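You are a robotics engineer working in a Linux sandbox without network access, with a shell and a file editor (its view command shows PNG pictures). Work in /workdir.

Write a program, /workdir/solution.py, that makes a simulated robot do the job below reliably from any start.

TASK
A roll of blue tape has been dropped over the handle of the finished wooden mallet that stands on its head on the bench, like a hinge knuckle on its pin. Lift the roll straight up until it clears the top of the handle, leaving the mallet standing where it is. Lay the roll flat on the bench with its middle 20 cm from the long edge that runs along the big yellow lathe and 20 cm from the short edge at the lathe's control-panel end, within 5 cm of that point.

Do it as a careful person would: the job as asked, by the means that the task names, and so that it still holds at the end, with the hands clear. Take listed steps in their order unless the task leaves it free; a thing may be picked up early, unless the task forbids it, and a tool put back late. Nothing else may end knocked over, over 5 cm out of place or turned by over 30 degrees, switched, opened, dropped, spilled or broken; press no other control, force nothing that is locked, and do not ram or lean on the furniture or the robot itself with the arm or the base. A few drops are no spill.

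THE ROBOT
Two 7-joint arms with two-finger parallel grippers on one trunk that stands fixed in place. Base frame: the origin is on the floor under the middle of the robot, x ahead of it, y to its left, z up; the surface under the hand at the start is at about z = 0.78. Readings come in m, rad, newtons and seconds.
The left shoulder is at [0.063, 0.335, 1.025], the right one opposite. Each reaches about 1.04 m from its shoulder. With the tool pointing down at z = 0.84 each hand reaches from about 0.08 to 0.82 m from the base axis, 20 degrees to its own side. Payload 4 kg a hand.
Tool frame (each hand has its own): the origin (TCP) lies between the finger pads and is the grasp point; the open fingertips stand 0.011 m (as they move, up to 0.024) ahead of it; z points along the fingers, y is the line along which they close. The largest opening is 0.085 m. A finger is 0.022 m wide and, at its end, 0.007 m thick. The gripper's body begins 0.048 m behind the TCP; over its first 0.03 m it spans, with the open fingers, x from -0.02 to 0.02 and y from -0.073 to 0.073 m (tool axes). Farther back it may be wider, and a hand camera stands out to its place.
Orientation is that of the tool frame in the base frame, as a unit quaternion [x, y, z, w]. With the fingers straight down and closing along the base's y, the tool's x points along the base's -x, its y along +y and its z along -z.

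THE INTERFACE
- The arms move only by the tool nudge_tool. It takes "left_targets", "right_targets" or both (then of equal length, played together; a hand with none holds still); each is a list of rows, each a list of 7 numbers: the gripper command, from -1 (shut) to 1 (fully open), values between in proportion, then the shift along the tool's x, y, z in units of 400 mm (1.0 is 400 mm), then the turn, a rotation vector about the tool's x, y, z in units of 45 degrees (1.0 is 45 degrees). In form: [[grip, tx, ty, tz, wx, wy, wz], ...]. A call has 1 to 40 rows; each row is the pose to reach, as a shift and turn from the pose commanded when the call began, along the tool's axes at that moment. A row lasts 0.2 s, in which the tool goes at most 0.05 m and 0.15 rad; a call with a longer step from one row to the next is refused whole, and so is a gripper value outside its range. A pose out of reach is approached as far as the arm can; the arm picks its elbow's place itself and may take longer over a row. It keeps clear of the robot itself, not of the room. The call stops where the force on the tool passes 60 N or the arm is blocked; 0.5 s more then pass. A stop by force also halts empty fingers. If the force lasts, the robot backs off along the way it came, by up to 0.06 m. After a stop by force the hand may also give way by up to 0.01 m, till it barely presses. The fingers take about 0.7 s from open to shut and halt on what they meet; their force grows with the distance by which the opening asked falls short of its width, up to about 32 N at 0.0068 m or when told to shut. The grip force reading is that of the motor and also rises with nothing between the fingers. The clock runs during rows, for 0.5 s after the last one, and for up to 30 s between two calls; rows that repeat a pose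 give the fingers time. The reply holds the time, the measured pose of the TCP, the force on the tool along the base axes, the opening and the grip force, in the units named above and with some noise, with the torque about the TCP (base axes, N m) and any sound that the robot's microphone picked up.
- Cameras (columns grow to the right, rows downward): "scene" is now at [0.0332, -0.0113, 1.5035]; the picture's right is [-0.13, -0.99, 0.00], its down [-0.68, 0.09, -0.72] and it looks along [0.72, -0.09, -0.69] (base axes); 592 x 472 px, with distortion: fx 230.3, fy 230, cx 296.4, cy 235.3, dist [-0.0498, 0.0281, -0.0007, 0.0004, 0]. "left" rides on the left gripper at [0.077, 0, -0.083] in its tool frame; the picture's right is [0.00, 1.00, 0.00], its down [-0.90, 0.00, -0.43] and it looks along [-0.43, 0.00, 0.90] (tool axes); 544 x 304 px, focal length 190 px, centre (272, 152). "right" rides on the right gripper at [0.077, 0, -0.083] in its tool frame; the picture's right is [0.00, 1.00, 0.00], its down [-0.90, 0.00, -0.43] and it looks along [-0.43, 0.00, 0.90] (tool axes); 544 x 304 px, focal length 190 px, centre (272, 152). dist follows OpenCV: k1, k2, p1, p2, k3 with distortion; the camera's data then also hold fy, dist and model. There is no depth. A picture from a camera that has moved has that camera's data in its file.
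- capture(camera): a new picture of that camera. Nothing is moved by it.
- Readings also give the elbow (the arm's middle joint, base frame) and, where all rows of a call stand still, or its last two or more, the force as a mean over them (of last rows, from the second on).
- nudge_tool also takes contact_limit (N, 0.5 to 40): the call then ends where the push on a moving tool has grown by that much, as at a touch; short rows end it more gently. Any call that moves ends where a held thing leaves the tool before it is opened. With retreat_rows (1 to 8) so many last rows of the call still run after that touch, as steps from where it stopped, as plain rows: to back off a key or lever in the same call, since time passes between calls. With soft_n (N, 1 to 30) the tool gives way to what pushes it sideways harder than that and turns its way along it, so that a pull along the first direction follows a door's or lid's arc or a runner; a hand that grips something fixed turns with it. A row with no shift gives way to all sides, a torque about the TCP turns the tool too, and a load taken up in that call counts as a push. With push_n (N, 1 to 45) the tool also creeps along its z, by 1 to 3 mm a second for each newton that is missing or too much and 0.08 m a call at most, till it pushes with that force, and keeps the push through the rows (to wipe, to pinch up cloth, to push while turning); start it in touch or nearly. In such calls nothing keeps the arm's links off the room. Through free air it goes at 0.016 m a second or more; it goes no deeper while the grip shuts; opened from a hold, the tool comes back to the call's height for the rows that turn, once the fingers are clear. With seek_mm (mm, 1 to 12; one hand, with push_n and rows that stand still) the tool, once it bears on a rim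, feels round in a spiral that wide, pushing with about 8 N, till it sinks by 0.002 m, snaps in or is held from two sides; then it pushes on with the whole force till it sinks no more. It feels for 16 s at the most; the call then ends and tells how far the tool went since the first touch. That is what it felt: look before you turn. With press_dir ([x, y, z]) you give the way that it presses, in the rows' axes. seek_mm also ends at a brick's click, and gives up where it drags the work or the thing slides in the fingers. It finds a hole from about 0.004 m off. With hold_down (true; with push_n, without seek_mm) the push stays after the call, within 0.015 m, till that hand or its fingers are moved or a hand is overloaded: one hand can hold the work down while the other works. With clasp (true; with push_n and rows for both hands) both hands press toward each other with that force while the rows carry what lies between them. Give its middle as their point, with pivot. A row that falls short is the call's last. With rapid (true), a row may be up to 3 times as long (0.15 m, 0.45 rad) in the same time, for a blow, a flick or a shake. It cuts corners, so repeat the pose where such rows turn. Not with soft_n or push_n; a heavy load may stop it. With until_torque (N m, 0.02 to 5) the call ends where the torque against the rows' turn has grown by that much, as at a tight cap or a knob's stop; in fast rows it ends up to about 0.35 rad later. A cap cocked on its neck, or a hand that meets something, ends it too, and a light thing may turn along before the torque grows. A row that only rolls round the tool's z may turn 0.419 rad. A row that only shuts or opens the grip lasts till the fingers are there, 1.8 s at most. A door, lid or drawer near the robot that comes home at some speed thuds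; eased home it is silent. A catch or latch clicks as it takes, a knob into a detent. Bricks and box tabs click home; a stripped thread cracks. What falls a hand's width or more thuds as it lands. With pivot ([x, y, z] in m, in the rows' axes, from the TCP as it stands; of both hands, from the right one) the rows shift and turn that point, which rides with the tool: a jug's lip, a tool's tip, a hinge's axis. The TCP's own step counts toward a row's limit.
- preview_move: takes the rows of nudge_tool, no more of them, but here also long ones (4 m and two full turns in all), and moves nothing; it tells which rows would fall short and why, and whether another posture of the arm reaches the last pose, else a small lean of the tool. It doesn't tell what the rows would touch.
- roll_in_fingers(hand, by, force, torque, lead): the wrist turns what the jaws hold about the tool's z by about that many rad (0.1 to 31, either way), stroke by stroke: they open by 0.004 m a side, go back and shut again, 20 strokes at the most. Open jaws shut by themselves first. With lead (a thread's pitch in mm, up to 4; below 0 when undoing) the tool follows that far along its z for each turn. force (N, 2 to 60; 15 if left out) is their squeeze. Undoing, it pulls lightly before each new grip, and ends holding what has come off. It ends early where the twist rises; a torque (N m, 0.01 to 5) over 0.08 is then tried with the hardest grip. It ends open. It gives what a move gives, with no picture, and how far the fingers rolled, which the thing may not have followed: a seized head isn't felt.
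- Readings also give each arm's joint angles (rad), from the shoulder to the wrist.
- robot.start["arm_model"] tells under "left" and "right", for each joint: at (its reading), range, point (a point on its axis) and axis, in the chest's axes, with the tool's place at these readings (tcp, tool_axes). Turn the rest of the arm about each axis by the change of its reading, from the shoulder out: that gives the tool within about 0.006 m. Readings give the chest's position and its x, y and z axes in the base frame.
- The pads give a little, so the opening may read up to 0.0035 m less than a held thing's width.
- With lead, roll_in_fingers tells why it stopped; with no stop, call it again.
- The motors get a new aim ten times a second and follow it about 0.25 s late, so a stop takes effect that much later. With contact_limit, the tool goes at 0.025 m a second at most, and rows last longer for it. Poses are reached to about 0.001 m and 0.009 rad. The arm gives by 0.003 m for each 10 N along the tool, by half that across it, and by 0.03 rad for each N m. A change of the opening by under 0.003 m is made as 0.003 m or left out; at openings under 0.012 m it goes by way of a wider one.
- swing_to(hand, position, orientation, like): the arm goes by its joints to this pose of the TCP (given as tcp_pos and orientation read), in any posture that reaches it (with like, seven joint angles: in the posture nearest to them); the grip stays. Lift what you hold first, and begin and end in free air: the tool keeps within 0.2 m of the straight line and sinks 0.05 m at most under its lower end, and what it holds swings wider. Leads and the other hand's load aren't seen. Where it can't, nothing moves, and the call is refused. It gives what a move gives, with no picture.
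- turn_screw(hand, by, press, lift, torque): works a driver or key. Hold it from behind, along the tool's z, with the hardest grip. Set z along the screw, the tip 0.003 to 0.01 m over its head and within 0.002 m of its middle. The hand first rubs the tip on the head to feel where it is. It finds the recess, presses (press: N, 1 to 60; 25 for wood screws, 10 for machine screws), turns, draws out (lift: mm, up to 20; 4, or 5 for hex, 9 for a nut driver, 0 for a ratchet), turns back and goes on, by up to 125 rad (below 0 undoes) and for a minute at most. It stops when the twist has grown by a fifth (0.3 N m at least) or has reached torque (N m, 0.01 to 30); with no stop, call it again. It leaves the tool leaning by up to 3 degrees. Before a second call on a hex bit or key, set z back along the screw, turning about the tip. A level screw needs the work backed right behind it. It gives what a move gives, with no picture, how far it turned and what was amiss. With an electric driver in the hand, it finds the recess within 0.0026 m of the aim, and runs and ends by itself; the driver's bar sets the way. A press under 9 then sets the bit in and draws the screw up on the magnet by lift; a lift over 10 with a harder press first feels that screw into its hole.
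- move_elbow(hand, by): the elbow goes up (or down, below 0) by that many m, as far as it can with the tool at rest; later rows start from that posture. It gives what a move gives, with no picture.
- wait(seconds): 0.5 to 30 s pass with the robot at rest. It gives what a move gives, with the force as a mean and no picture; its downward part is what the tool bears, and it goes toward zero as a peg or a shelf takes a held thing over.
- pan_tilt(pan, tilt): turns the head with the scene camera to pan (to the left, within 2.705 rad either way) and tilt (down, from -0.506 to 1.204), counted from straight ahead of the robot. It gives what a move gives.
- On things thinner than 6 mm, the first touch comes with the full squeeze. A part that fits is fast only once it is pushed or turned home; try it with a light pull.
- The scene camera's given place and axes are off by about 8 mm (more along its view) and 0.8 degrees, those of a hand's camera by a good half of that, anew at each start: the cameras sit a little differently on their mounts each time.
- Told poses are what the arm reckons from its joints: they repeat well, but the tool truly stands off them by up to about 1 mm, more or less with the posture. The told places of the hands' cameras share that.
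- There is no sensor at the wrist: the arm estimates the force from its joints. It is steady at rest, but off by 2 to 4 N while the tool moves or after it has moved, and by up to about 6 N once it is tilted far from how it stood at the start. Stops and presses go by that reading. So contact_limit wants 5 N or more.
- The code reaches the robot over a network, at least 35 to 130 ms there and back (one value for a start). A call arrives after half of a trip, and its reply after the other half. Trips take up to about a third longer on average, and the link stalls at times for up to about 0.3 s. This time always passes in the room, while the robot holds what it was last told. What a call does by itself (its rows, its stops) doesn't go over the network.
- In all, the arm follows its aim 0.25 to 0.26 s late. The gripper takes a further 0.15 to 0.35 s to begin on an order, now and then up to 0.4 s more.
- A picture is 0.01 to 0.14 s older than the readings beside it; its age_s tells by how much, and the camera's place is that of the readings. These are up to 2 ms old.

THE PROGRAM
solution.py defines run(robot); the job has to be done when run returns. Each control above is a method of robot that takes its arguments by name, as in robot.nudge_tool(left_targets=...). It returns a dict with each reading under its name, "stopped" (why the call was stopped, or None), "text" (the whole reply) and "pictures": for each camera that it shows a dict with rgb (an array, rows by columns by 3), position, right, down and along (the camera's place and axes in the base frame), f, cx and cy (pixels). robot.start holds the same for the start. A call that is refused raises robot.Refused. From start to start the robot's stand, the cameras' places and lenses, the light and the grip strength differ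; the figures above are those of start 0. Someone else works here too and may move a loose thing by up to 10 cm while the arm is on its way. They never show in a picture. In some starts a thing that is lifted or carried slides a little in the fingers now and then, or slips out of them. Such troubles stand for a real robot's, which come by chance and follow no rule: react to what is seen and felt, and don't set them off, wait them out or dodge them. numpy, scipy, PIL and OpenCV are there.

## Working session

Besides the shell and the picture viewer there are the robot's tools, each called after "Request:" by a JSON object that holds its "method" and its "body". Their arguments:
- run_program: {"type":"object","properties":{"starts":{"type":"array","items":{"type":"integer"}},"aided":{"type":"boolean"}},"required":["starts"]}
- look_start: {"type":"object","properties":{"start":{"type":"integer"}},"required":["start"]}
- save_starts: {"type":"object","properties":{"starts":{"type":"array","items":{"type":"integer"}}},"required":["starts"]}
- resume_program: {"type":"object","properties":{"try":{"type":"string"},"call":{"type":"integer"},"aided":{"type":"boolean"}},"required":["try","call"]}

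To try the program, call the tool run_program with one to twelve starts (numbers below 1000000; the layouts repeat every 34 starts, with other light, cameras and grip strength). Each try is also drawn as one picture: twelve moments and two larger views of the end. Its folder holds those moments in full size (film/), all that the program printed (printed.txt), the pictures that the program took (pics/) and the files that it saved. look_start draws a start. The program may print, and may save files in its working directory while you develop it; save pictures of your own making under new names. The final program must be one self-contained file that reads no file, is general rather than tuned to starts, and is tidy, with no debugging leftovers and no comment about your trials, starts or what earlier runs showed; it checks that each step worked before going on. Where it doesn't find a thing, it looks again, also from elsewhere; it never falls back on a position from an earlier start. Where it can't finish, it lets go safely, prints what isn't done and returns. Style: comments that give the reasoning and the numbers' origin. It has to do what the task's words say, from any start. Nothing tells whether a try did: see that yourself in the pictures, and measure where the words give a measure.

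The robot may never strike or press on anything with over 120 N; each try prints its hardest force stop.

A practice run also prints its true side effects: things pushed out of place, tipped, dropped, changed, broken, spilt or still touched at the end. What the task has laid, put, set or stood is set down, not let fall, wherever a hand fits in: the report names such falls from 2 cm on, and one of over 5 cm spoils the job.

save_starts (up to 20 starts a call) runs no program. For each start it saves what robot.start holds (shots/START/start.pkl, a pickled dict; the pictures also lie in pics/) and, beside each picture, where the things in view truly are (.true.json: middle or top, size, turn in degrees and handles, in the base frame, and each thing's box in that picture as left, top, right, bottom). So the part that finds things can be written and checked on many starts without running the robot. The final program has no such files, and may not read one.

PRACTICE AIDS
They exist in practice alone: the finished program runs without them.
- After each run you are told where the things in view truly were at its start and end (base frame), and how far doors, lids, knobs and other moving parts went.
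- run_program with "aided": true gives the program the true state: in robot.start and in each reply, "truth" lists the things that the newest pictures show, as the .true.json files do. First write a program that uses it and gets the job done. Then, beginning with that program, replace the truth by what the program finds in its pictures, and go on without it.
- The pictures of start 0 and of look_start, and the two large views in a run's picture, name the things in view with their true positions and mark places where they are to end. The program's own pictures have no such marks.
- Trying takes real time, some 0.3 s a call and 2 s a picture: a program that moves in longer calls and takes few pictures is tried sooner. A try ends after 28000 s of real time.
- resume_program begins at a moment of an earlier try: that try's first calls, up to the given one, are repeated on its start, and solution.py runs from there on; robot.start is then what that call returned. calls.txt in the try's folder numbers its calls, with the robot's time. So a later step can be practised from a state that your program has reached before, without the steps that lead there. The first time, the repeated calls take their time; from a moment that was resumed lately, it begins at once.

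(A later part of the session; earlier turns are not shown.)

```bash
cd /workdir && wc -l src/* && cat src/a_head.py src/d_plan.py
```

```text
  112 src/a_head.py
  196 src/b_vision.py
   74 src/c_corner.py
  314 src/d_plan.py
  398 src/e_act.py
 1094 total
"""Lift the roll of blue tape off the mallet's handle and lay it flat at its place on the bench.

The roll is wider than the jaws open, so it is taken by its wall, with one finger in the hole.
The program works in rounds: look where the roll is, and unless it lies at its place, take it
there. A roll that has slipped from the fingers is thus simply found and taken again.
Lengths are in metres and in the base frame unless said otherwise.
"""
from collections import namedtuple
from functools import lru_cache
from itertools import islice, product

import cv2
import numpy as np
from scipy.ndimage import map_coordinates
from scipy.optimize import least_squares, minimize
from scipy.spatial.transform import Rotation

UP = np.array([0.0, 0.0, 1.0])

# From the task: the bench's height, the roll's distance from both edges, and the tolerance.
BENCH_Z = 0.78
FROM_EDGES = 0.20
TOLERANCE = 0.05

# The roll as measured: outer radius, radius of the hole, radius at which the blue tape begins
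# on the card core, and height.
ROLL_R, HOLE_R, BLUE_R, ROLL_H = 0.056, 0.038, 0.041, 0.025

# The mallet's outline as measured, (height above the bench, radius): head, shoulder, handle, knob.
MALLET = np.array([(0.0, 0.047), (0.112, 0.042), (0.118, 0.038), (0.123, 0.030), (0.130, 0.021),
                   (0.140, 0.0175), (0.160, 0.016), (0.230, 0.017), (0.260, 0.020), (0.281, 0.020)])
MALLET_TOP = BENCH_Z + MALLET[-1, 0]
# The roll sits on the round shoulder like a ball joint, whose centre lies this far under the roll's
# middle and this high above the bench.
SEAT_DEPTH, SEAT_HEIGHT = 0.0355, 0.0945

# From the robot's description: the widest opening, and a hand camera's place and its axes
# (columns: right, down, along) in the tool frame.
FULL_OPENING = 0.0853
CAMERA_PLACE = np.array([0.077, 0.0, -0.083])
CAMERA_AXES = np.column_stack([(0, 1, 0), (-0.90283, 0, -0.43), (-0.43, 0, 0.90283)])

# The shoulders' places from the description, and the links' lengths from the arm model.
SHOULDERS = {"left": (0.063, 0.335, 1.025), "right": (0.063, -0.335, 1.025)}
UPPER_ARM, FOREARM, WRIST_TO_TCP = 0.42, 0.315, 0.31

# The roll is carried this high: over the tools that lie on the bench, but not far to fall.
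CARRY_HEIGHT = 0.045
# With the fingertips this far before it, the hand's camera has most of the roll in sight.
LOOK_BACK = 0.05
# So many goes leave room for several slips and for a roll that has been moved.
ROUNDS = 20

Pose = namedtuple("Pose", "place axes")      # of a tool; the columns of axes are its x, y and z
Roll = namedtuple("Roll", "middle axis")
Corner = namedtuple("Corner", "point across along")   # across and along: the edges' outward normals


class NotDone(Exception):
    """The job cannot be finished; the message says why."""


def unit(vectors):
    vectors = np.asarray(vectors, float)
    return vectors / (np.linalg.norm(vectors, axis=-1, keepdims=True) + 1e-12)


def turn(rotation_vector):
    return cv2.Rodrigues(np.array(rotation_vector, float))[0]


def turn_onto(a, b):
    """The least rotation that takes the unit vector a to b."""
    return turn(unit(np.cross(a, b)) * angle_between(a, b))


def angle_between(a, b):
    return np.arccos(np.clip(np.dot(a, b), -1, 1))


def circle(middle, axis, radius, count=36):
    angles = np.linspace(0, 2 * np.pi, count, endpoint=False)
    flat = np.column_stack([np.cos(angles), np.sin(angles), np.zeros(count)])
    return middle + radius * flat @ turn_onto(UP, axis).T


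# ------------------------------------------------------------------------------ the hand's shape

def fingertip(opening):
    """How far the fingertips stand ahead of the TCP: they swing on links 57.5 mm long."""
    return np.sqrt(0.0575 ** 2 - (opening / 2 - 0.0057) ** 2) - 0.033


def finger_parts(opening):
    """Pad, finger back and links of both fingers, in the tool frame.

    Each part is an outline in (y, z) with its half width in x, as measured on the gripper.
    """
    y, z = opening / 2, fingertip(opening)
    parts = [([(y, z), (y + 0.0075, z), (y + 0.0075, z - 0.0375), (y, z - 0.0375)], 0.011),
             ([(y + 0.007, z - 0.006), (y + 0.013, z - 0.006), (y + 0.031, z - 0.046),
               (y + 0.031, z - 0.055), (y + 0.003, z - 0.05)], 0.008),
             ([(y + 0.002, z - 0.039), (y + 0.015, z - 0.039), (0.021, -0.082), (0.005, -0.082)], 0.0195),
             ([(y + 0.031, z - 0.046), (0.069, -0.07), (0.062, -0.08), (y + 0.015, z - 0.05)], 0.0135)]
    return [(np.array(outline) * (side, 1), half) for outline, half in parts for side in (-1, 1)]


def prism(outline, half, steps=1):
    """Points on the edges of a part, with so many steps along each side of its outline."""
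    ends = np.roll(outline, -1, axis=0)
    rim = np.vstack([np.linspace(a, b, steps, endpoint=False) for a, b in zip(outline, ends)])
    return np.vstack([np.column_stack([np.full(len(rim), x), rim]) for x in (-half, 0, half)])


# -------------------------------------------------------------------------------------- planning

def mallet_distances():
    """Distance to the mallet in mm, tabled by height above the bench and radius, both in mm."""
    outside = np.ones((700, 400), np.uint8)
    outline = np.vstack([MALLET[:, ::-1], (0, MALLET[-1, 0]), (0, 0)])
    cv2.fillPoly(outside, [np.round(outline * 1000).astype(np.int32)], 0)
    return cv2.distanceTransform(outside, cv2.DIST_L2, cv2.DIST_MASK_PRECISE)


MALLET_DISTANCES = mallet_distances()


def roll_points(roll):
    """Points on the roll's four rims."""
    return np.vstack([circle(roll.middle + roll.axis * rise, roll.axis, radius, 24)
                      for rise in (-ROLL_H / 2, ROLL_H / 2) for radius in (HOLE_R, ROLL_R)])


def gaps_to_roll(points, roll):
    height = (points - roll.middle) @ roll.axis
    radius = np.linalg.norm(points - roll.middle - np.outer(height, roll.axis), axis=1)
    beyond = np.array([abs(radius - (ROLL_R + HOLE_R) / 2) - (ROLL_R - HOLE_R) / 2, abs(height) - ROLL_H / 2])
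    return np.linalg.norm(np.maximum(beyond, 0), axis=0) + np.minimum(beyond.max(0), 0)


def in_tool_frame(roll, tool):
    return Roll((roll.middle - tool.place) @ tool.axes, roll.axis @ tool.axes)


def in_base_frame(held, tool):
    return Roll(tool.place + tool.axes @ held.middle, tool.axes @ held.axis)


def shifted(tool, by):
    return Pose(tool.place + by, tool.axes)


@lru_cache(maxsize=None)
def hand_shape(opening):
    """The hand as balls in the tool frame, rows of x, y, z and radius: fingers, body and cameras."""
    fingers = np.vstack([prism(outline, half, 4) for outline, half in finger_parts(opening)])
    body = [(0, 0, z, 0.048) for z in np.linspace(-0.1, -WRIST_TO_TCP, 8)]
    cameras = [(0.08, 0, -0.095, 0.028)] + [(0.055, y, -0.15, 0.03) for y in (-0.03, 0, 0.03)]
    return np.vstack([np.column_stack([fingers, np.zeros(len(fingers))]), body, cameras])


class Reach:
    """What one arm can do, reckoned with its elbow up."""

    def __init__(self, shoulder):
        self.shoulder = np.array(shoulder)

    def wrist(self, tool):
        return tool.place - WRIST_TO_TCP * tool.axes[:, 2]

    def span(self, tool):
        return np.linalg.norm(self.wrist(tool) - self.shoulder)

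    def elbow(self, tool):
        way, span = unit(self.wrist(tool) - self.shoulder), self.span(tool)
        along = min((span ** 2 + UPPER_ARM ** 2 - FOREARM ** 2) / (2 * span), UPPER_ARM)
        return self.shoulder + along * way + np.sqrt(UPPER_ARM ** 2 - along ** 2) * unit(UP - way * way[2])

    def bearing_and_twist(self, tool):
        """The arm's compass bearing, and the hand's turn from having its camera on the far side."""
        way = self.wrist(tool) - self.shoulder
        bearing = np.arctan2(way[1], way[0])
        camera = turn_onto(tool.axes[:, 2], -UP) @ tool.axes[:, 0]
        return bearing, (np.arctan2(camera[1], camera[0]) - bearing + np.pi) % (2 * np.pi) - np.pi

    def reaches(self, tool, spare=0.0):
        """A little inside the arm's limits: 0.735 m stretched, wrist bend 2.04 and twist 3.05 rad.

        spare: how far the hand has to be able to shift from there, which bends the wrist by 5 rad a metre.
        """
        bend = angle_between(unit(self.wrist(tool) - self.elbow(tool)), tool.axes[:, 2])
        return (0.3 + spare < self.span(tool) < 0.722 - spare and bend < 1.99 - 5 * spare
                and abs(self.bearing_and_twist(tool)[1]) < 2.85)

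    def line(self, start, end, step=0.047):
        """Poses for the rows from start to end. The hand twists the way that misses its end stop."""
        headings = [sum(self.bearing_and_twist(tool)) for tool in (start, end)]
        swing = angle_between(start.axes[:, 2], end.axes[:, 2]) + abs(headings[1] - headings[0])
        # A row may go 0.05 m and turn 0.15 rad; the turn is uneven along the way, hence its margin.
        count = int(np.ceil(max(np.linalg.norm(end.place - start.place) / step, swing / 0.12, 1)))
        poses = []
        for share in np.arange(1, count + 1) / count:
            heading = headings[0] + share * (headings[1] - headings[0])
            cos, sin = np.cos(heading), np.sin(heading)
            pointing = unit(start.axes[:, 2] + share * (end.axes[:, 2] - start.axes[:, 2]))
            axes = turn_onto(-UP, pointing) @ np.array([[cos, sin, 0], [sin, -cos, 0], [0, 0, -1]])
            poses.append(Pose(start.place + share * (end.place - start.place), axes))
        return poses


class Room:
    """What the arms have to keep clear of: the bench, the lathe, the mallet and a loose roll."""

    def __init__(self, corner, mallet):
        self.corner, self.mallet = corner, mallet

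    def gaps(self, points):
        height = points[:, 2] - BENCH_Z
        radius = np.linalg.norm(points[:, :2] - self.mallet[:2], axis=1)
        on_mallet = np.column_stack([radius, points[:, 2] - self.mallet[2] + SEAT_HEIGHT])
        to_mallet = sample(MALLET_DISTANCES, on_mallet * 1000) / 1000
        # The lathe begins right behind the bench's edge and stands up to 0.45 m above it.
        to_lathe = np.maximum((self.corner.point - points) @ self.corner.across, height - 0.45)
        return np.minimum(height, np.minimum(to_mallet, to_lathe))

    def clearance(self, reach, tool, opening, held=None, loose=None):
        """The least gap round the hand, the forearm and what the hand holds."""
        shape = hand_shape(round(opening, 3))
        balls = [np.column_stack([tool.place + shape[:, :3] @ tool.axes.T, shape[:, 3]]),
                 np.column_stack([np.linspace(reach.wrist(tool), reach.elbow(tool), 8), np.full(8, 0.055)])]
        if held:
            balls.append(np.pad(roll_points(in_base_frame(held, tool)), ((0, 0), (0, 1))))
        balls = np.vstack(balls)
        gaps = self.gaps(balls[:, :3])
        if loose:
            gaps = np.minimum(gaps, gaps_to_roll(balls[:, :3], loose))
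        # The arm and the hand's body are known less exactly than the fingers: 0.01 m more for them.
        return (gaps - np.where(balls[:, 3] > 0, balls[:, 3] + 0.01, 0)).min()

    def route(self, reach, start, end, opening, held=None, loose=None):
        """The shortest way found that keeps 0.02 m clear (or as clear as its ends are), or None."""
        def clearance(tool):
            return self.clearance(reach, tool, opening, held, loose)

        needed = min(0.02, clearance(start) - 0.002, clearance(end) - 0.002)
        way = end.place - start.place
        aside = unit(np.cross(UP, way))
        higher = max(start.place[2], end.place[2])
        over = max(higher, MALLET_TOP + 0.09)
        heights = sorted({start.place[2], end.place[2], higher + 0.07, over})
        detours = [[]]
        for share, off, height, axes in product((0, 0.3, 0.5, 0.7, 1), np.arange(-0.24, 0.25, 0.06),
                                                heights, (start.axes, end.axes)):
            detours.append([Pose(np.append((start.place + share * way + off * aside)[:2], height), axes)])
        for back in (0, 0.15, 0.3):     # up, across and down, nearer to the shoulder if need be
            detours.append([Pose(np.append((tool.place + back * (reach.shoulder - tool.place))[:2], over),
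                                 tool.axes) for tool in (start, end)])

        def length(vias):
            places = np.array([tool.place for tool in [start] + vias + [end]])
            return np.linalg.norm(np.diff(places, axis=0), axis=1).sum()

        for vias in sorted(detours, key=length):
            if all(reach.reaches(tool) and clearance(tool) >= needed for tool in vias):
                stops = [start] + vias + [end]
                poses = [tool for a, b in zip(stops, stops[1:]) for tool in reach.line(a, b)]
                if all(clearance(tool) >= needed and reach.reaches(tool) for tool in poses):
                    return poses
        return None


def is_on_mallet(roll):
    """On the shoulder the roll's middle is 0.13 m above the bench; on its rim only 0.056 m."""
    return roll.middle[2] > BENCH_Z + 0.09


def levelled(roll, error_degrees):
    """The roll, taken as level if it tilts by less than sight can tell."""
    return Roll(roll.middle, UP) if abs(roll.axis[2]) > np.cos(np.radians(error_degrees)) else roll


def seat(roll):
    """Where the mallet stands that this roll sits on."""
    return roll.middle - SEAT_DEPTH * roll.axis


def grip_worth(depth, tip):
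    """Depth counts most, for it keeps a roll that slides a little; then, that the jaws sit square."""
    return depth - 0.02 * tip


class WallGrip:
    """A grip on the roll's wall.

    side: from the roll's middle toward the gripped spot. tip: how far the hand leans away from the
    roll's axis, which keeps the knuckles off the handle; the roll tips as much when the jaws shut.
    lean: how far it leans along the wall, which lengthens the arm's reach with the roll level.
    depth: how far the inner pad goes into the hole. flipped: which of the fingers is the inner one.
    """

    def __init__(self, roll, side, tip, lean, depth, flipped, creeping=False):
        self.choice, self.depth, self.worth = (side, tip, lean, depth, flipped), depth, grip_worth(depth, tip)
        side = unit(side - roll.axis * (side @ roll.axis))
        tangent = np.cross(side, roll.axis) * (1 if lean >= 0 else -1)
        lean = abs(lean)
        outward = side * np.cos(tip) - roll.axis * np.sin(tip)
        self.inward = -side * np.sin(tip) - roll.axis * np.cos(tip)     # the way in
        pointing = self.inward * np.cos(lean) + tangent * np.sin(lean)
        upper = tangent * np.cos(lean) - self.inward * np.sin(lean)
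        # The jaws' play on either side of the wall. Beside the handle there is little room for it,
        # while a roll that is on the move needs what it covers in a second.
        self.play = 0.002 if is_on_mallet(roll) else 0.018 if creeping else 0.007
        # A flat pad 0.022 m wide stands 0.002 m off the hollow wall.
        self.snug = (ROLL_R - HOLE_R + 0.002) / np.cos(tip) + depth * np.tan(tip)
        self.opening = self.snug + self.play + max(self.play, 0.005)
        # As the roll tips, its lower rim swings inward; giving way by this spares the mallet the push.
        self.give = outward * ROLL_H / 2 * np.sin(tip)
        mouth = (roll.middle + roll.axis * ROLL_H / 2 + side * (HOLE_R - 0.002)
                 + outward * (self.opening / 2 - self.play))
        # The deepest corner of the pad is set so that the pad's part in the hole is centred.
        off_centre = (depth * np.tan(lean) - min(depth / np.tan(lean + 1e-6), 0.022 / np.cos(lean))) / 2
        deepest = mouth + depth * self.inward + off_centre * tangent
        x_axis = -upper if flipped else upper
        self.tool = Pose(deepest + 0.011 * upper - fingertip(self.opening) * pointing,
                         np.column_stack([x_axis, np.cross(pointing, x_axis), pointing]))
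        self.held = in_tool_frame(Roll(mouth - outward * (ROLL_R + HOLE_R) / 2 + self.inward * ROLL_H / 2,
                                       -self.inward), self.tool)

    def before(self, distance):
        """The pose on the way in at which the fingertip is still this far from the roll."""
        return shifted(self.tool, -(self.depth + distance) * self.inward)

    def is_feasible(self, room, reach, gap=0.0, spare=0.0):
        return all(reach.reaches(tool, spare) and room.clearance(reach, tool, self.opening) > gap
                   for tool in (self.tool, self.before(0), self.before(0.02), self.before(LOOK_BACK)))


def lifting_line(room, tool, held):
    """Where to begin and end the lift, so that roll and inner finger pass evenly round the handle."""
    roll, shape = in_base_frame(held, tool), hand_shape(0.02)
    # However the roll sat, it goes up leaning 22 degrees toward the hand: so the knuckles clear the
    # handle's knob, and the hole is still 0.02 m wider than it.
    outward = unit(tool.axes[:, 1] * (1, 1, 0)) * -np.sign(held.middle[1])
    axes = turn_onto(roll.axis, unit(UP + np.tan(np.radians(22)) * outward)) @ tool.axes
    tool = Pose(np.append(room.mallet[:2], roll.middle[2]) - axes @ held.middle, axes)
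    points = np.vstack([roll_points(in_base_frame(held, tool)),
                        tool.place + shape[shape[:, 3] == 0, :3] @ tool.axes.T])
    shifts = np.mgrid[-0.02:0.021:0.002, -0.02:0.021:0.002].reshape(2, -1).T
    room_left = np.linalg.norm(points[:, :2] + shifts[:, None] - room.mallet[:2], axis=-1).min(1)
    shift = shifts[np.argmax(room_left - 0.2 * np.linalg.norm(shifts, axis=1))]
    # At the end the lowest point is 0.03 m over the handle's top.
    return (shifted(tool, np.append(shift, 0.02)),
            shifted(tool, np.append(shift, MALLET_TOP + 0.03 - points[:, 2].min())))


def raised(tool, held, angle):
    """The tool turned about its TCP so that the held roll's free side rises by this angle."""
    return Pose(tool.place, turn(angle * unit(np.cross(tool.axes @ held.middle, UP))) @ tool.axes)


def descent(start, end, held):
    """Stops on the way down from above the handle to the level pose at the end.

    The roll's weight hangs beside the grip, so should it slip, its free side swings down and it
    turns on as it falls. With that side raised, the more the higher it is, it lands on its face.
    """
    if start.place[2] < end.place[2] + 0.1:
        return []
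    # 0.1 m aside, the roll is past the handle's knob.
    aside = start.place + 0.1 * unit((end.place - start.place) * (1, 1, 0))
    return [raised(Pose(aside, end.axes), held, np.radians(45)),
            raised(shifted(end, 0.02 * UP), held, np.radians(22))]


def layings(room, reach, tool, held, spot):
    """Tool poses that lay the held roll at the spot, best first: level, and with the least turning."""
    roll = in_base_frame(held, tool)
    level = turn_onto(roll.axis * np.sign(roll.axis[2]), UP) @ tool.axes
    options = []
    # At the end of the arm's reach the roll may touch down with its free side a little raised.
    for tilt, spin in product(np.radians([0, 4, 8, 12]), np.radians(np.arange(-180, 180, 10))):
        axes = raised(Pose(spot, turn(spin * UP) @ level), held, tilt).axes
        middle = np.append(spot[:2], BENCH_Z + ROLL_H / 2 * np.cos(tilt) + ROLL_R * np.sin(tilt))
        pose = Pose(middle - axes @ held.middle, axes)
        stretch = max(reach.span(pose) - 0.68, 0)
        options.append((15 * tilt + abs(spin) + 15 * stretch, pose))
    for _, pose in sorted(options, key=lambda option: option[0]):
        above = shifted(pose, CARRY_HEIGHT * UP)
        if reach.reaches(pose) and reach.reaches(above) and room.clearance(reach, above, 0.04, held) > 0.025:
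            yield pose


def wall_grips(room, reach, roll, goal):
    """The grips that this arm can take on the roll without touching anything, best first."""
    kinds = product((0.022, 0.018, 0.015, 0.012), np.radians([0, 8, 16, 22, 33]))
    for depth, tip in sorted(kinds, key=lambda kind: -grip_worth(*kind)):
        # A roll that has fallen far from the shoulder is reached with a steeper lean.
        leans = np.radians([-20, 20] if tip or is_on_mallet(roll) else [-20, 20, -35, 35, -50, 50])
        options = []
        for side, lean, flipped in product(circle(np.zeros(3), roll.axis, 1, 18), leans, (False, True)):
            grip = WallGrip(roll, side, tip, lean, depth, flipped)
            slant, twist = angle_between(grip.tool.axes[:, 2], -UP), reach.bearing_and_twist(grip.tool)[1]
            # A hand that leans toward the shoulder needs the least turning to reach the goal.
            toward = unit((reach.shoulder - goal)[:2]) @ unit((reach.wrist(grip.tool) - roll.middle)[:2])
            # A roll that slips tumbles toward its free side, which had better not face the bench's end.
            inward = side @ room.corner.along
            if slant < 1.1 and abs(twist) < 2.4:
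                cost = 2 * max(slant - 0.55, 0) + abs(lean) + 0.15 * abs(twist) - 0.4 * toward - 0.2 * inward
                options.append((cost, grip))
        for _, grip in sorted(options, key=lambda option: option[0]):
            # The margins leave room for what a closer look will correct.
            if grip.is_feasible(room, reach, 0.0015, 0.015):
                if not is_on_mallet(roll) or reach.reaches(lifting_line(room, grip.tool, grip.held)[1]):
                    yield grip


def vantages(reach, target):
    """Tool poses from which the hand's camera looks down at the target, the steepest first."""
    ahead = unit((target - reach.shoulder) * (1, 1, 0))
    for back, height in product(np.arange(0.05, 0.6, 0.05), (0.46, 0.42)):
        eye = np.append((target - back * ahead)[:2], BENCH_Z + height)
        along, right = unit(target - eye), np.cross(ahead, UP)
        axes = np.column_stack([right, np.cross(along, right), along]) @ CAMERA_AXES.T
        tool = Pose(eye - axes @ CAMERA_PLACE, axes)
        if reach.reaches(tool):
            yield tool
```

```bash
cd /workdir && cat src/e_act.py
```

```text
# ---------------------------------------------------------------------------------------- acting

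class Arm:
    """One arm with its hand and camera."""

    def __init__(self, robot, name):
        self.robot, self.name = robot, name
        self.reach = Reach(SHOULDERS[name])
        self.camera_place = None        # until it has been measured
        self.read(robot.start)
        self.asked = self.opening
        self.first_view = View(robot.start["pictures"][name]).mount(self.tool, CAMERA_PLACE, self.opening)

    def read(self, reply):
        self.tool = Pose(np.array(reply[self.name + "_tcp_pos"], float),
                         Rotation.from_quat(reply[self.name + "_orientation"]).as_matrix())
        self.opening, self.time = reply[self.name + "_width"], reply["time_s"]

    def follow(self, poses, opening=None, **options):
        """Go through the poses, a row each. True if nothing stopped the hand and it has arrived."""
        if opening is not None:
            self.asked = opening
        grip = float(np.clip(2 * self.asked / FULL_OPENING - 1, -1, 1))
        # With 24 rows a call, no row is turned by half a circle from the call's start.
        for first in range(0, len(poses), 24):
            here = self.tool
            rows = [[grip] + ((pose.place - here.place) @ here.axes / 0.4).tolist()
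                    + (Rotation.from_matrix(here.axes.T @ pose.axes).as_rotvec() / (np.pi / 4)).tolist()
                    for pose in poses[first:first + 24]]
            try:
                reply = self.robot.nudge_tool(**{self.name + "_targets": rows}, **options)
            except self.robot.Refused:
                return False
            self.read(reply)
            if reply["stopped"]:
                return False
        # A pose out of reach is missed without a stop.
        return (np.linalg.norm(self.tool.place - poses[-1].place) < 0.008
                and Rotation.from_matrix(self.tool.axes.T @ poses[-1].axes).magnitude() < 0.06)

    def move(self, tool, step=0.04, opening=None, **options):
        return self.follow(self.reach.line(self.tool, tool, step), opening, **options)

    def set_opening(self, opening):
        self.follow([self.tool], opening)

    def holds_roll(self):
        """Shut on the 0.018 m wall the jaws read up to 0.0035 m less, or more if it sits askew."""
        return self.asked == 0 and 0.012 < self.opening < 0.028

    def wait(self, seconds):
        self.read(self.robot.wait(seconds=seconds))

    def look(self):
        view = View(self.robot.capture(camera=self.name)["pictures"][self.name])
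        return view.mount(self.tool, CAMERA_PLACE if self.camera_place is None else self.camera_place, self.opening)

    def parked(self):
        """A pose beside the trunk, hand down, out of the other arm's way and the head's sight."""
        ahead = unit([1, np.sign(self.reach.shoulder[1]) * 0.4, 0])
        return Pose(self.reach.shoulder + 0.3 * ahead + 0.15 * UP, np.column_stack([ahead, np.cross(-UP, ahead), -UP]))


class Job:
    def __init__(self, robot):
        self.robot = robot
        self.left, self.right = Arm(robot, "left"), Arm(robot, "right")
        self.arm = self.right           # the arm that is not parked
        self.room = None
        self.goal = None
        self.landings = []              # bare spots near the goal

    # -- getting about

    def travel(self, tool, opening, held=None, loose=None):
        """Move the working hand along a clear way. True if it has arrived."""
        route = self.room.route(self.arm.reach, self.arm.tool, tool, max(opening, self.arm.opening), held, loose)
        return route is not None and self.arm.follow(route, opening)

    def use(self, arm):
        if arm is not self.arm:
            if not self.travel(self.arm.parked(), self.arm.asked):
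                raise NotDone(f"the {self.arm.name} arm could not be moved out of the way")
            self.arm = arm

    def watch(self, target):
        """A view of the target from the working hand, with its fingers wide open; or None."""
        for tool in islice(vantages(self.arm.reach, target), 4):
            if self.travel(tool, FULL_OPENING):
                return self.arm.look()
        return None

    def head_views(self):
        for pan in (0.0, -0.6, 0.5):
            self.robot.pan_tilt(pan=pan, tilt=0.8)
            yield View(self.robot.capture(camera="scene")["pictures"]["scene"])

    # -- looking

    def first_views(self):
        yield self.left.first_view
        yield self.right.first_view
        yield View(self.robot.start["pictures"]["scene"])
        yield from self.head_views()
        # The hands start high and near the trunk, where they can be drawn aside without a plan.
        for arm in (self.left, self.right):
            arm.move(arm.parked())
        yield from self.head_views()

    def calibrate(self, targets):
        """Look at the targets in turn until the working hand's camera has been measured."""
        views = [self.arm.first_view]
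        for target in targets:
            views += filter(None, [self.watch(target)])
            if len(views) >= 3:
                place, contrast = find_camera_place(views)
                # Pads before the bench give about 0.4; an outline that fits nothing, under 0.15.
                if contrast > 0.22:
                    self.arm.camera_place = place
                    return
        raise NotDone(f"the {self.arm.name} hand's camera does not show its fingers well enough to guide them")

    def set_corner(self, corner):
        self.room.corner = corner
        self.goal = corner.point - FROM_EDGES * (corner.across + corner.along)

    def survey(self):
        """Find the mallet and the place for the roll: roughly at first, then from nearby."""
        roll = corner = None
        views = []
        for view in self.first_views():
            views.append(view)
            roll = roll or find_roll(view)
            if roll:
                corner = next(filter(None, (find_corner(seen, roll.middle) for seen in views)), None)
            if corner:
                break
        else:
            raise NotDone("the bench's corner was not found" if roll else "the roll was not found")
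        self.room = Room(corner, seat(roll))
        self.set_corner(corner)
        # The place is at the bench's left end, so the left arm works and the right one makes room.
        self.use(self.left)
        around = list(circle(self.goal, UP, 0.12, 4))
        self.calibrate([roll.middle, self.goal] + around)
        for target in [None] + around:
            view = self.arm.look() if target is None else self.watch(target)
            near = view and find_corner(view, self.goal)
            # From afar the corner is good to about 0.05 m; the near look has to agree with that.
            if near and np.linalg.norm(near.point - corner.point) < 0.08:
                self.set_corner(near)
                self.landings = find_bare_spots(view, self.goal)
                return
        raise NotDone("the bench's corner was not seen again from nearby")

    def search_views(self, last_place):
        yield self.arm.look()
        yield self.watch(last_place)
        corner = self.room.corner
        for arm, from_end in ((self.left, 0.2), (self.left, 0.45), (self.right, 0.7), (self.right, 1.0)):
            self.use(arm)
            for from_lathe in (0.2, 0.5):
                yield self.watch(corner.point - from_end * corner.along - from_lathe * corner.across)
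            yield from self.head_views()

    def locate(self, last_place):
        """Where the roll is now, seen from nearby if the working hand can get there."""
        for view in filter(None, self.search_views(last_place)):
            roll = find_roll(view)
            if roll and np.linalg.norm(roll.middle - view.eye) > 0.5:
                nearer = self.watch(roll.middle)
                again = nearer and find_roll(nearer)
                roll, view = (again, nearer) if again else (roll, view)
            if roll:
                # From afar, a roll seen nearly end on may seem to lean the mirrored way.
                return levelled(roll, 3 if np.linalg.norm(roll.middle - view.eye) < 0.24 else 24)
        raise NotDone("the roll is nowhere to be seen on the bench")

    # -- handling

    def approach(self, roll):
        """Bring a hand to where it looks at the roll before the best grip that it can get to."""
        if is_on_mallet(roll):
            self.room.mallet = seat(roll)
        choices = [(arm, grip) for arm in (self.left, self.right)
                   for grip in islice(wall_grips(self.room, arm.reach, roll, self.goal), 5)]
        # The left arm is the nearer one to the goal, so the right one needs a clearly better grip.
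        for arm, grip in sorted(choices, key=lambda choice: 0.0045 * (choice[0] is self.right) - choice[1].worth):
            self.use(arm)
            if arm.camera_place is None:
                self.calibrate([roll.middle] + list(circle(roll.middle, UP, 0.15, 4)))
            if self.travel(grip.before(LOOK_BACK), grip.opening, loose=roll):
                return grip
        return None

    def close_in(self, roll, grip):
        """Steer the fingers to 0.01 m before the roll by eye. Gives the roll and the grip as last seen.

        The roll may have been moved meanwhile, or creep on shavings that it has trapped. So the hand
        looks after each step and aims ahead by the roll's speed, until it is within its play.
        """
        arm, seen_at = self.arm, None
        for _ in range(6):
            seen = find_roll(arm.look(), roll)
            if (not seen or is_on_mallet(seen) != is_on_mallet(roll)
                    or np.linalg.norm(seen.middle - roll.middle) > (0.02 if is_on_mallet(roll) else 0.08)
                    or abs(seen.axis @ roll.axis) < np.cos(np.radians(6 if is_on_mallet(roll) else 12))):
                break
            speed = (seen.middle - roll.middle) * (1, 1, 0) / (arm.time - seen_at) if seen_at else np.zeros(3)
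            creeping = not is_on_mallet(seen) and np.linalg.norm(speed) > 0.003
            roll = levelled(Roll(seen.middle, seen.axis * np.sign(seen.axis @ roll.axis)), 3)
            if is_on_mallet(roll):
                self.room.mallet = seat(roll)
            # The fingers get into the hole about 1 s after a picture, and a further step takes as long.
            grip, later = (WallGrip(Roll(roll.middle + creeping * seconds * speed, roll.axis), *grip.choice, creeping)
                           for seconds in (1, 2))
            if not later.is_feasible(self.room, arm.reach):
                break
            if seen_at and np.linalg.norm(grip.before(0.01).place - arm.tool.place) < grip.play:
                return roll, grip
            seen_at = arm.time
            arm.move(later.before(0.01), 0.02, later.opening)
        return None, None

    def take(self, roll):
        """Grip the roll's wall. Gives the roll's pose in the hand, or None if it has to be tried anew."""
        grip = self.approach(roll)
        if grip is None:
            self.arm.wait(3)        # it may still be rolling
            return None
        arm = self.arm
        roll, grip = self.close_in(roll, grip)
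        if grip is None:
            return None
        # 8 N is well over the force reading's error and tells of a finger that has met the roll's face.
        arm.follow([grip.before(0.01)] + arm.reach.line(grip.before(0.01), grip.tool, 0.005), grip.opening,
                   contact_limit=8)
        if np.linalg.norm(arm.tool.place - grip.tool.place) < 0.005:
            self.shut(grip)
            if arm.holds_roll():
                return grip.held
            arm.set_opening(grip.opening)
        arm.move(grip.before(LOOK_BACK), 0.01)
        return None

    def shut(self, grip):
        arm = self.arm
        if grip.give.any():
            arm.set_opening(grip.snug)
        arm.follow([shifted(arm.tool, grip.give)] * 3, 0)

    def check_hold(self, held):
        """The roll's present pose in the hand, for it may have slid; None if it is gone."""
        arm = self.arm
        if not arm.holds_roll():
            return None
        seen = find_roll(arm.look(), in_base_frame(held, arm.tool))
        if seen and np.linalg.norm(seen.middle - arm.tool.place) < ROLL_R + 0.02:
            return in_tool_frame(seen, arm.tool)
        return held

    def lift_off(self, held):
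        """Lift the roll straight up until it is seen to clear the handle."""
        arm = self.arm
        low, high = lifting_line(self.room, arm.tool, held)
        arm.follow(arm.reach.line(arm.tool, low, 0.01) + arm.reach.line(low, high, 0.03))
        for _ in range(3):
            held = self.check_hold(held)
            if held is None:
                return None
            over = roll_points(in_base_frame(held, arm.tool))[:, 2].min() - MALLET_TOP
            if over > 0.018:
                return held
            arm.move(shifted(arm.tool, (0.03 - over) * UP), 0.03)
        raise NotDone("the roll could not be lifted clear of the handle")

    def lift_from_bench(self, held):
        self.arm.move(shifted(self.arm.tool, CARRY_HEIGHT * UP), 0.015)
        return self.check_hold(held)

    def carry(self, end, held):
        """True if the hand has arrived. A stop to which there is no clear way is left out."""
        for stop in descent(self.arm.tool, end, held):
            self.travel(stop, 0, held)
            if not self.arm.holds_roll():
                return False
        return self.travel(end, 0, held)

    def lay(self, held):
        """Carry the roll to its place and set it down. False if it has slipped out on the way."""
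        arm, corner = self.arm, self.room.corner
        # An arm that cannot get to the goal leaves the roll for the other, in front of the mallet.
        handover = self.room.mallet - 0.14 * corner.across + 0.05 * corner.along
        for landing, spot in [(bare, self.goal) for bare in self.landings + [self.goal]] + [(handover, handover)]:
            for pose in islice(layings(self.room, arm.reach, arm.tool, held, landing), 2):
                if self.carry(shifted(pose, CARRY_HEIGHT * UP), held):
                    held = self.check_hold(held)
                    return held is not None and self.set_down(held, landing, spot)
                if not arm.holds_roll():
                    return False
        raise NotDone("there is no clear way to carry the roll to its place")

    def touch_down(self, held, spot):
        """Lower the roll until the bench is felt and seen to bear it. Gives its pose in the hand, or None."""
        arm = self.arm
        for _ in range(3):
            height = in_base_frame(held, arm.tool).middle[2] - BENCH_Z - ROLL_H / 2
            pose = next(layings(self.room, arm.reach, arm.tool, held, spot), shifted(arm.tool, -height * UP))
            if arm.tool.place[2] > pose.place[2] + 0.02:
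                arm.move(shifted(pose, 0.015 * UP), 0.015)
            if arm.holds_roll():
                # The aim lies 0.004 m too low, for the errors of sight; 6 N is the touch.
                arm.move(shifted(pose, -0.004 * UP), 0.004, contact_limit=6)
            held = self.check_hold(held)
            if held is None or roll_points(in_base_frame(held, arm.tool))[:, 2].min() < BENCH_Z + 0.002:
                break
        return held

    def set_down(self, held, landing, spot):
        """A roll put on shavings does not lie still, so it lands on bare wood and slides them aside."""
        arm = self.arm
        held = self.touch_down(held, landing)
        if held is None:
            return False
        way = (spot - in_base_frame(held, arm.tool).middle) * (1, 1, 0)
        if np.linalg.norm(way) > 0.01:
            arm.move(shifted(arm.tool, way), 0.006)
            held = self.check_hold(held)
            if held is not None:
                self.touch_down(held, spot)
        self.release()
        return True

    def release(self):
        """Open only a little, to keep off what lies nearby, and draw the finger out of the hole."""
        self.arm.set_opening(0.034)
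        self.arm.move(shifted(self.arm.tool, (ROLL_H + LOOK_BACK) * UP), 0.015)

    def bring(self, roll):
        """One go at taking the roll to its place. True if the hand has set it down."""
        held = self.take(roll)
        if held is None:
            return False
        held = self.lift_off(held) if is_on_mallet(roll) else self.lift_from_bench(held)
        if held is not None and self.lay(held):
            return True
        print("The roll has slipped from the fingers; looking for it.")
        self.arm.set_opening(0.034)
        return False

    def lies_in_place(self, roll):
        """Flat on the bench and within the tolerance, less 0.02 m for the errors of sight."""
        return (np.linalg.norm((roll.middle - self.goal)[:2]) < TOLERANCE - 0.02
                and angle_between(roll.axis, UP) < np.radians(8)
                and roll.middle[2] < BENCH_Z + ROLL_H / 2 + 0.01)

    def stays_in_place(self):
        """Watch the laid roll until it has not stirred for 4 s: on shavings it may creep away."""
        places = []
        for _ in range(12):
            roll = self.locate(self.goal)
            if not self.lies_in_place(roll):
                return False
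            places.append(roll.middle[:2])
            if len(places) >= 3 and np.linalg.norm(np.ptp(places[-3:], axis=0)) < 0.0015:
                return True
            self.arm.wait(2)
        return False

    def work(self):
        self.survey()
        place = self.room.mallet
        for _ in range(ROUNDS):
            # A roll that has merely fallen to its place is picked up and laid down all the same.
            if self.bring(self.locate(place)) and self.stays_in_place():
                self.watch(self.goal)
                return
            place = self.arm.tool.place * (1, 1, 0) + BENCH_Z * UP
        raise NotDone("the roll did not come to lie at its place")

    def let_go(self):
        """Lower a roll that is still held straight down until something bears it, and open."""
        arm = self.arm
        if arm.holds_roll():
            arm.move(shifted(arm.tool, (BENCH_Z - arm.tool.place[2]) * UP), 0.005, contact_limit=6)
            self.release()


def run(robot):
    job = Job(robot)
    try:
        job.work()
        print("The roll lies flat at its place.")
    except (NotDone, robot.Refused) as reason:
        job.let_go()
        print(f"Not done: {reason}.")
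```

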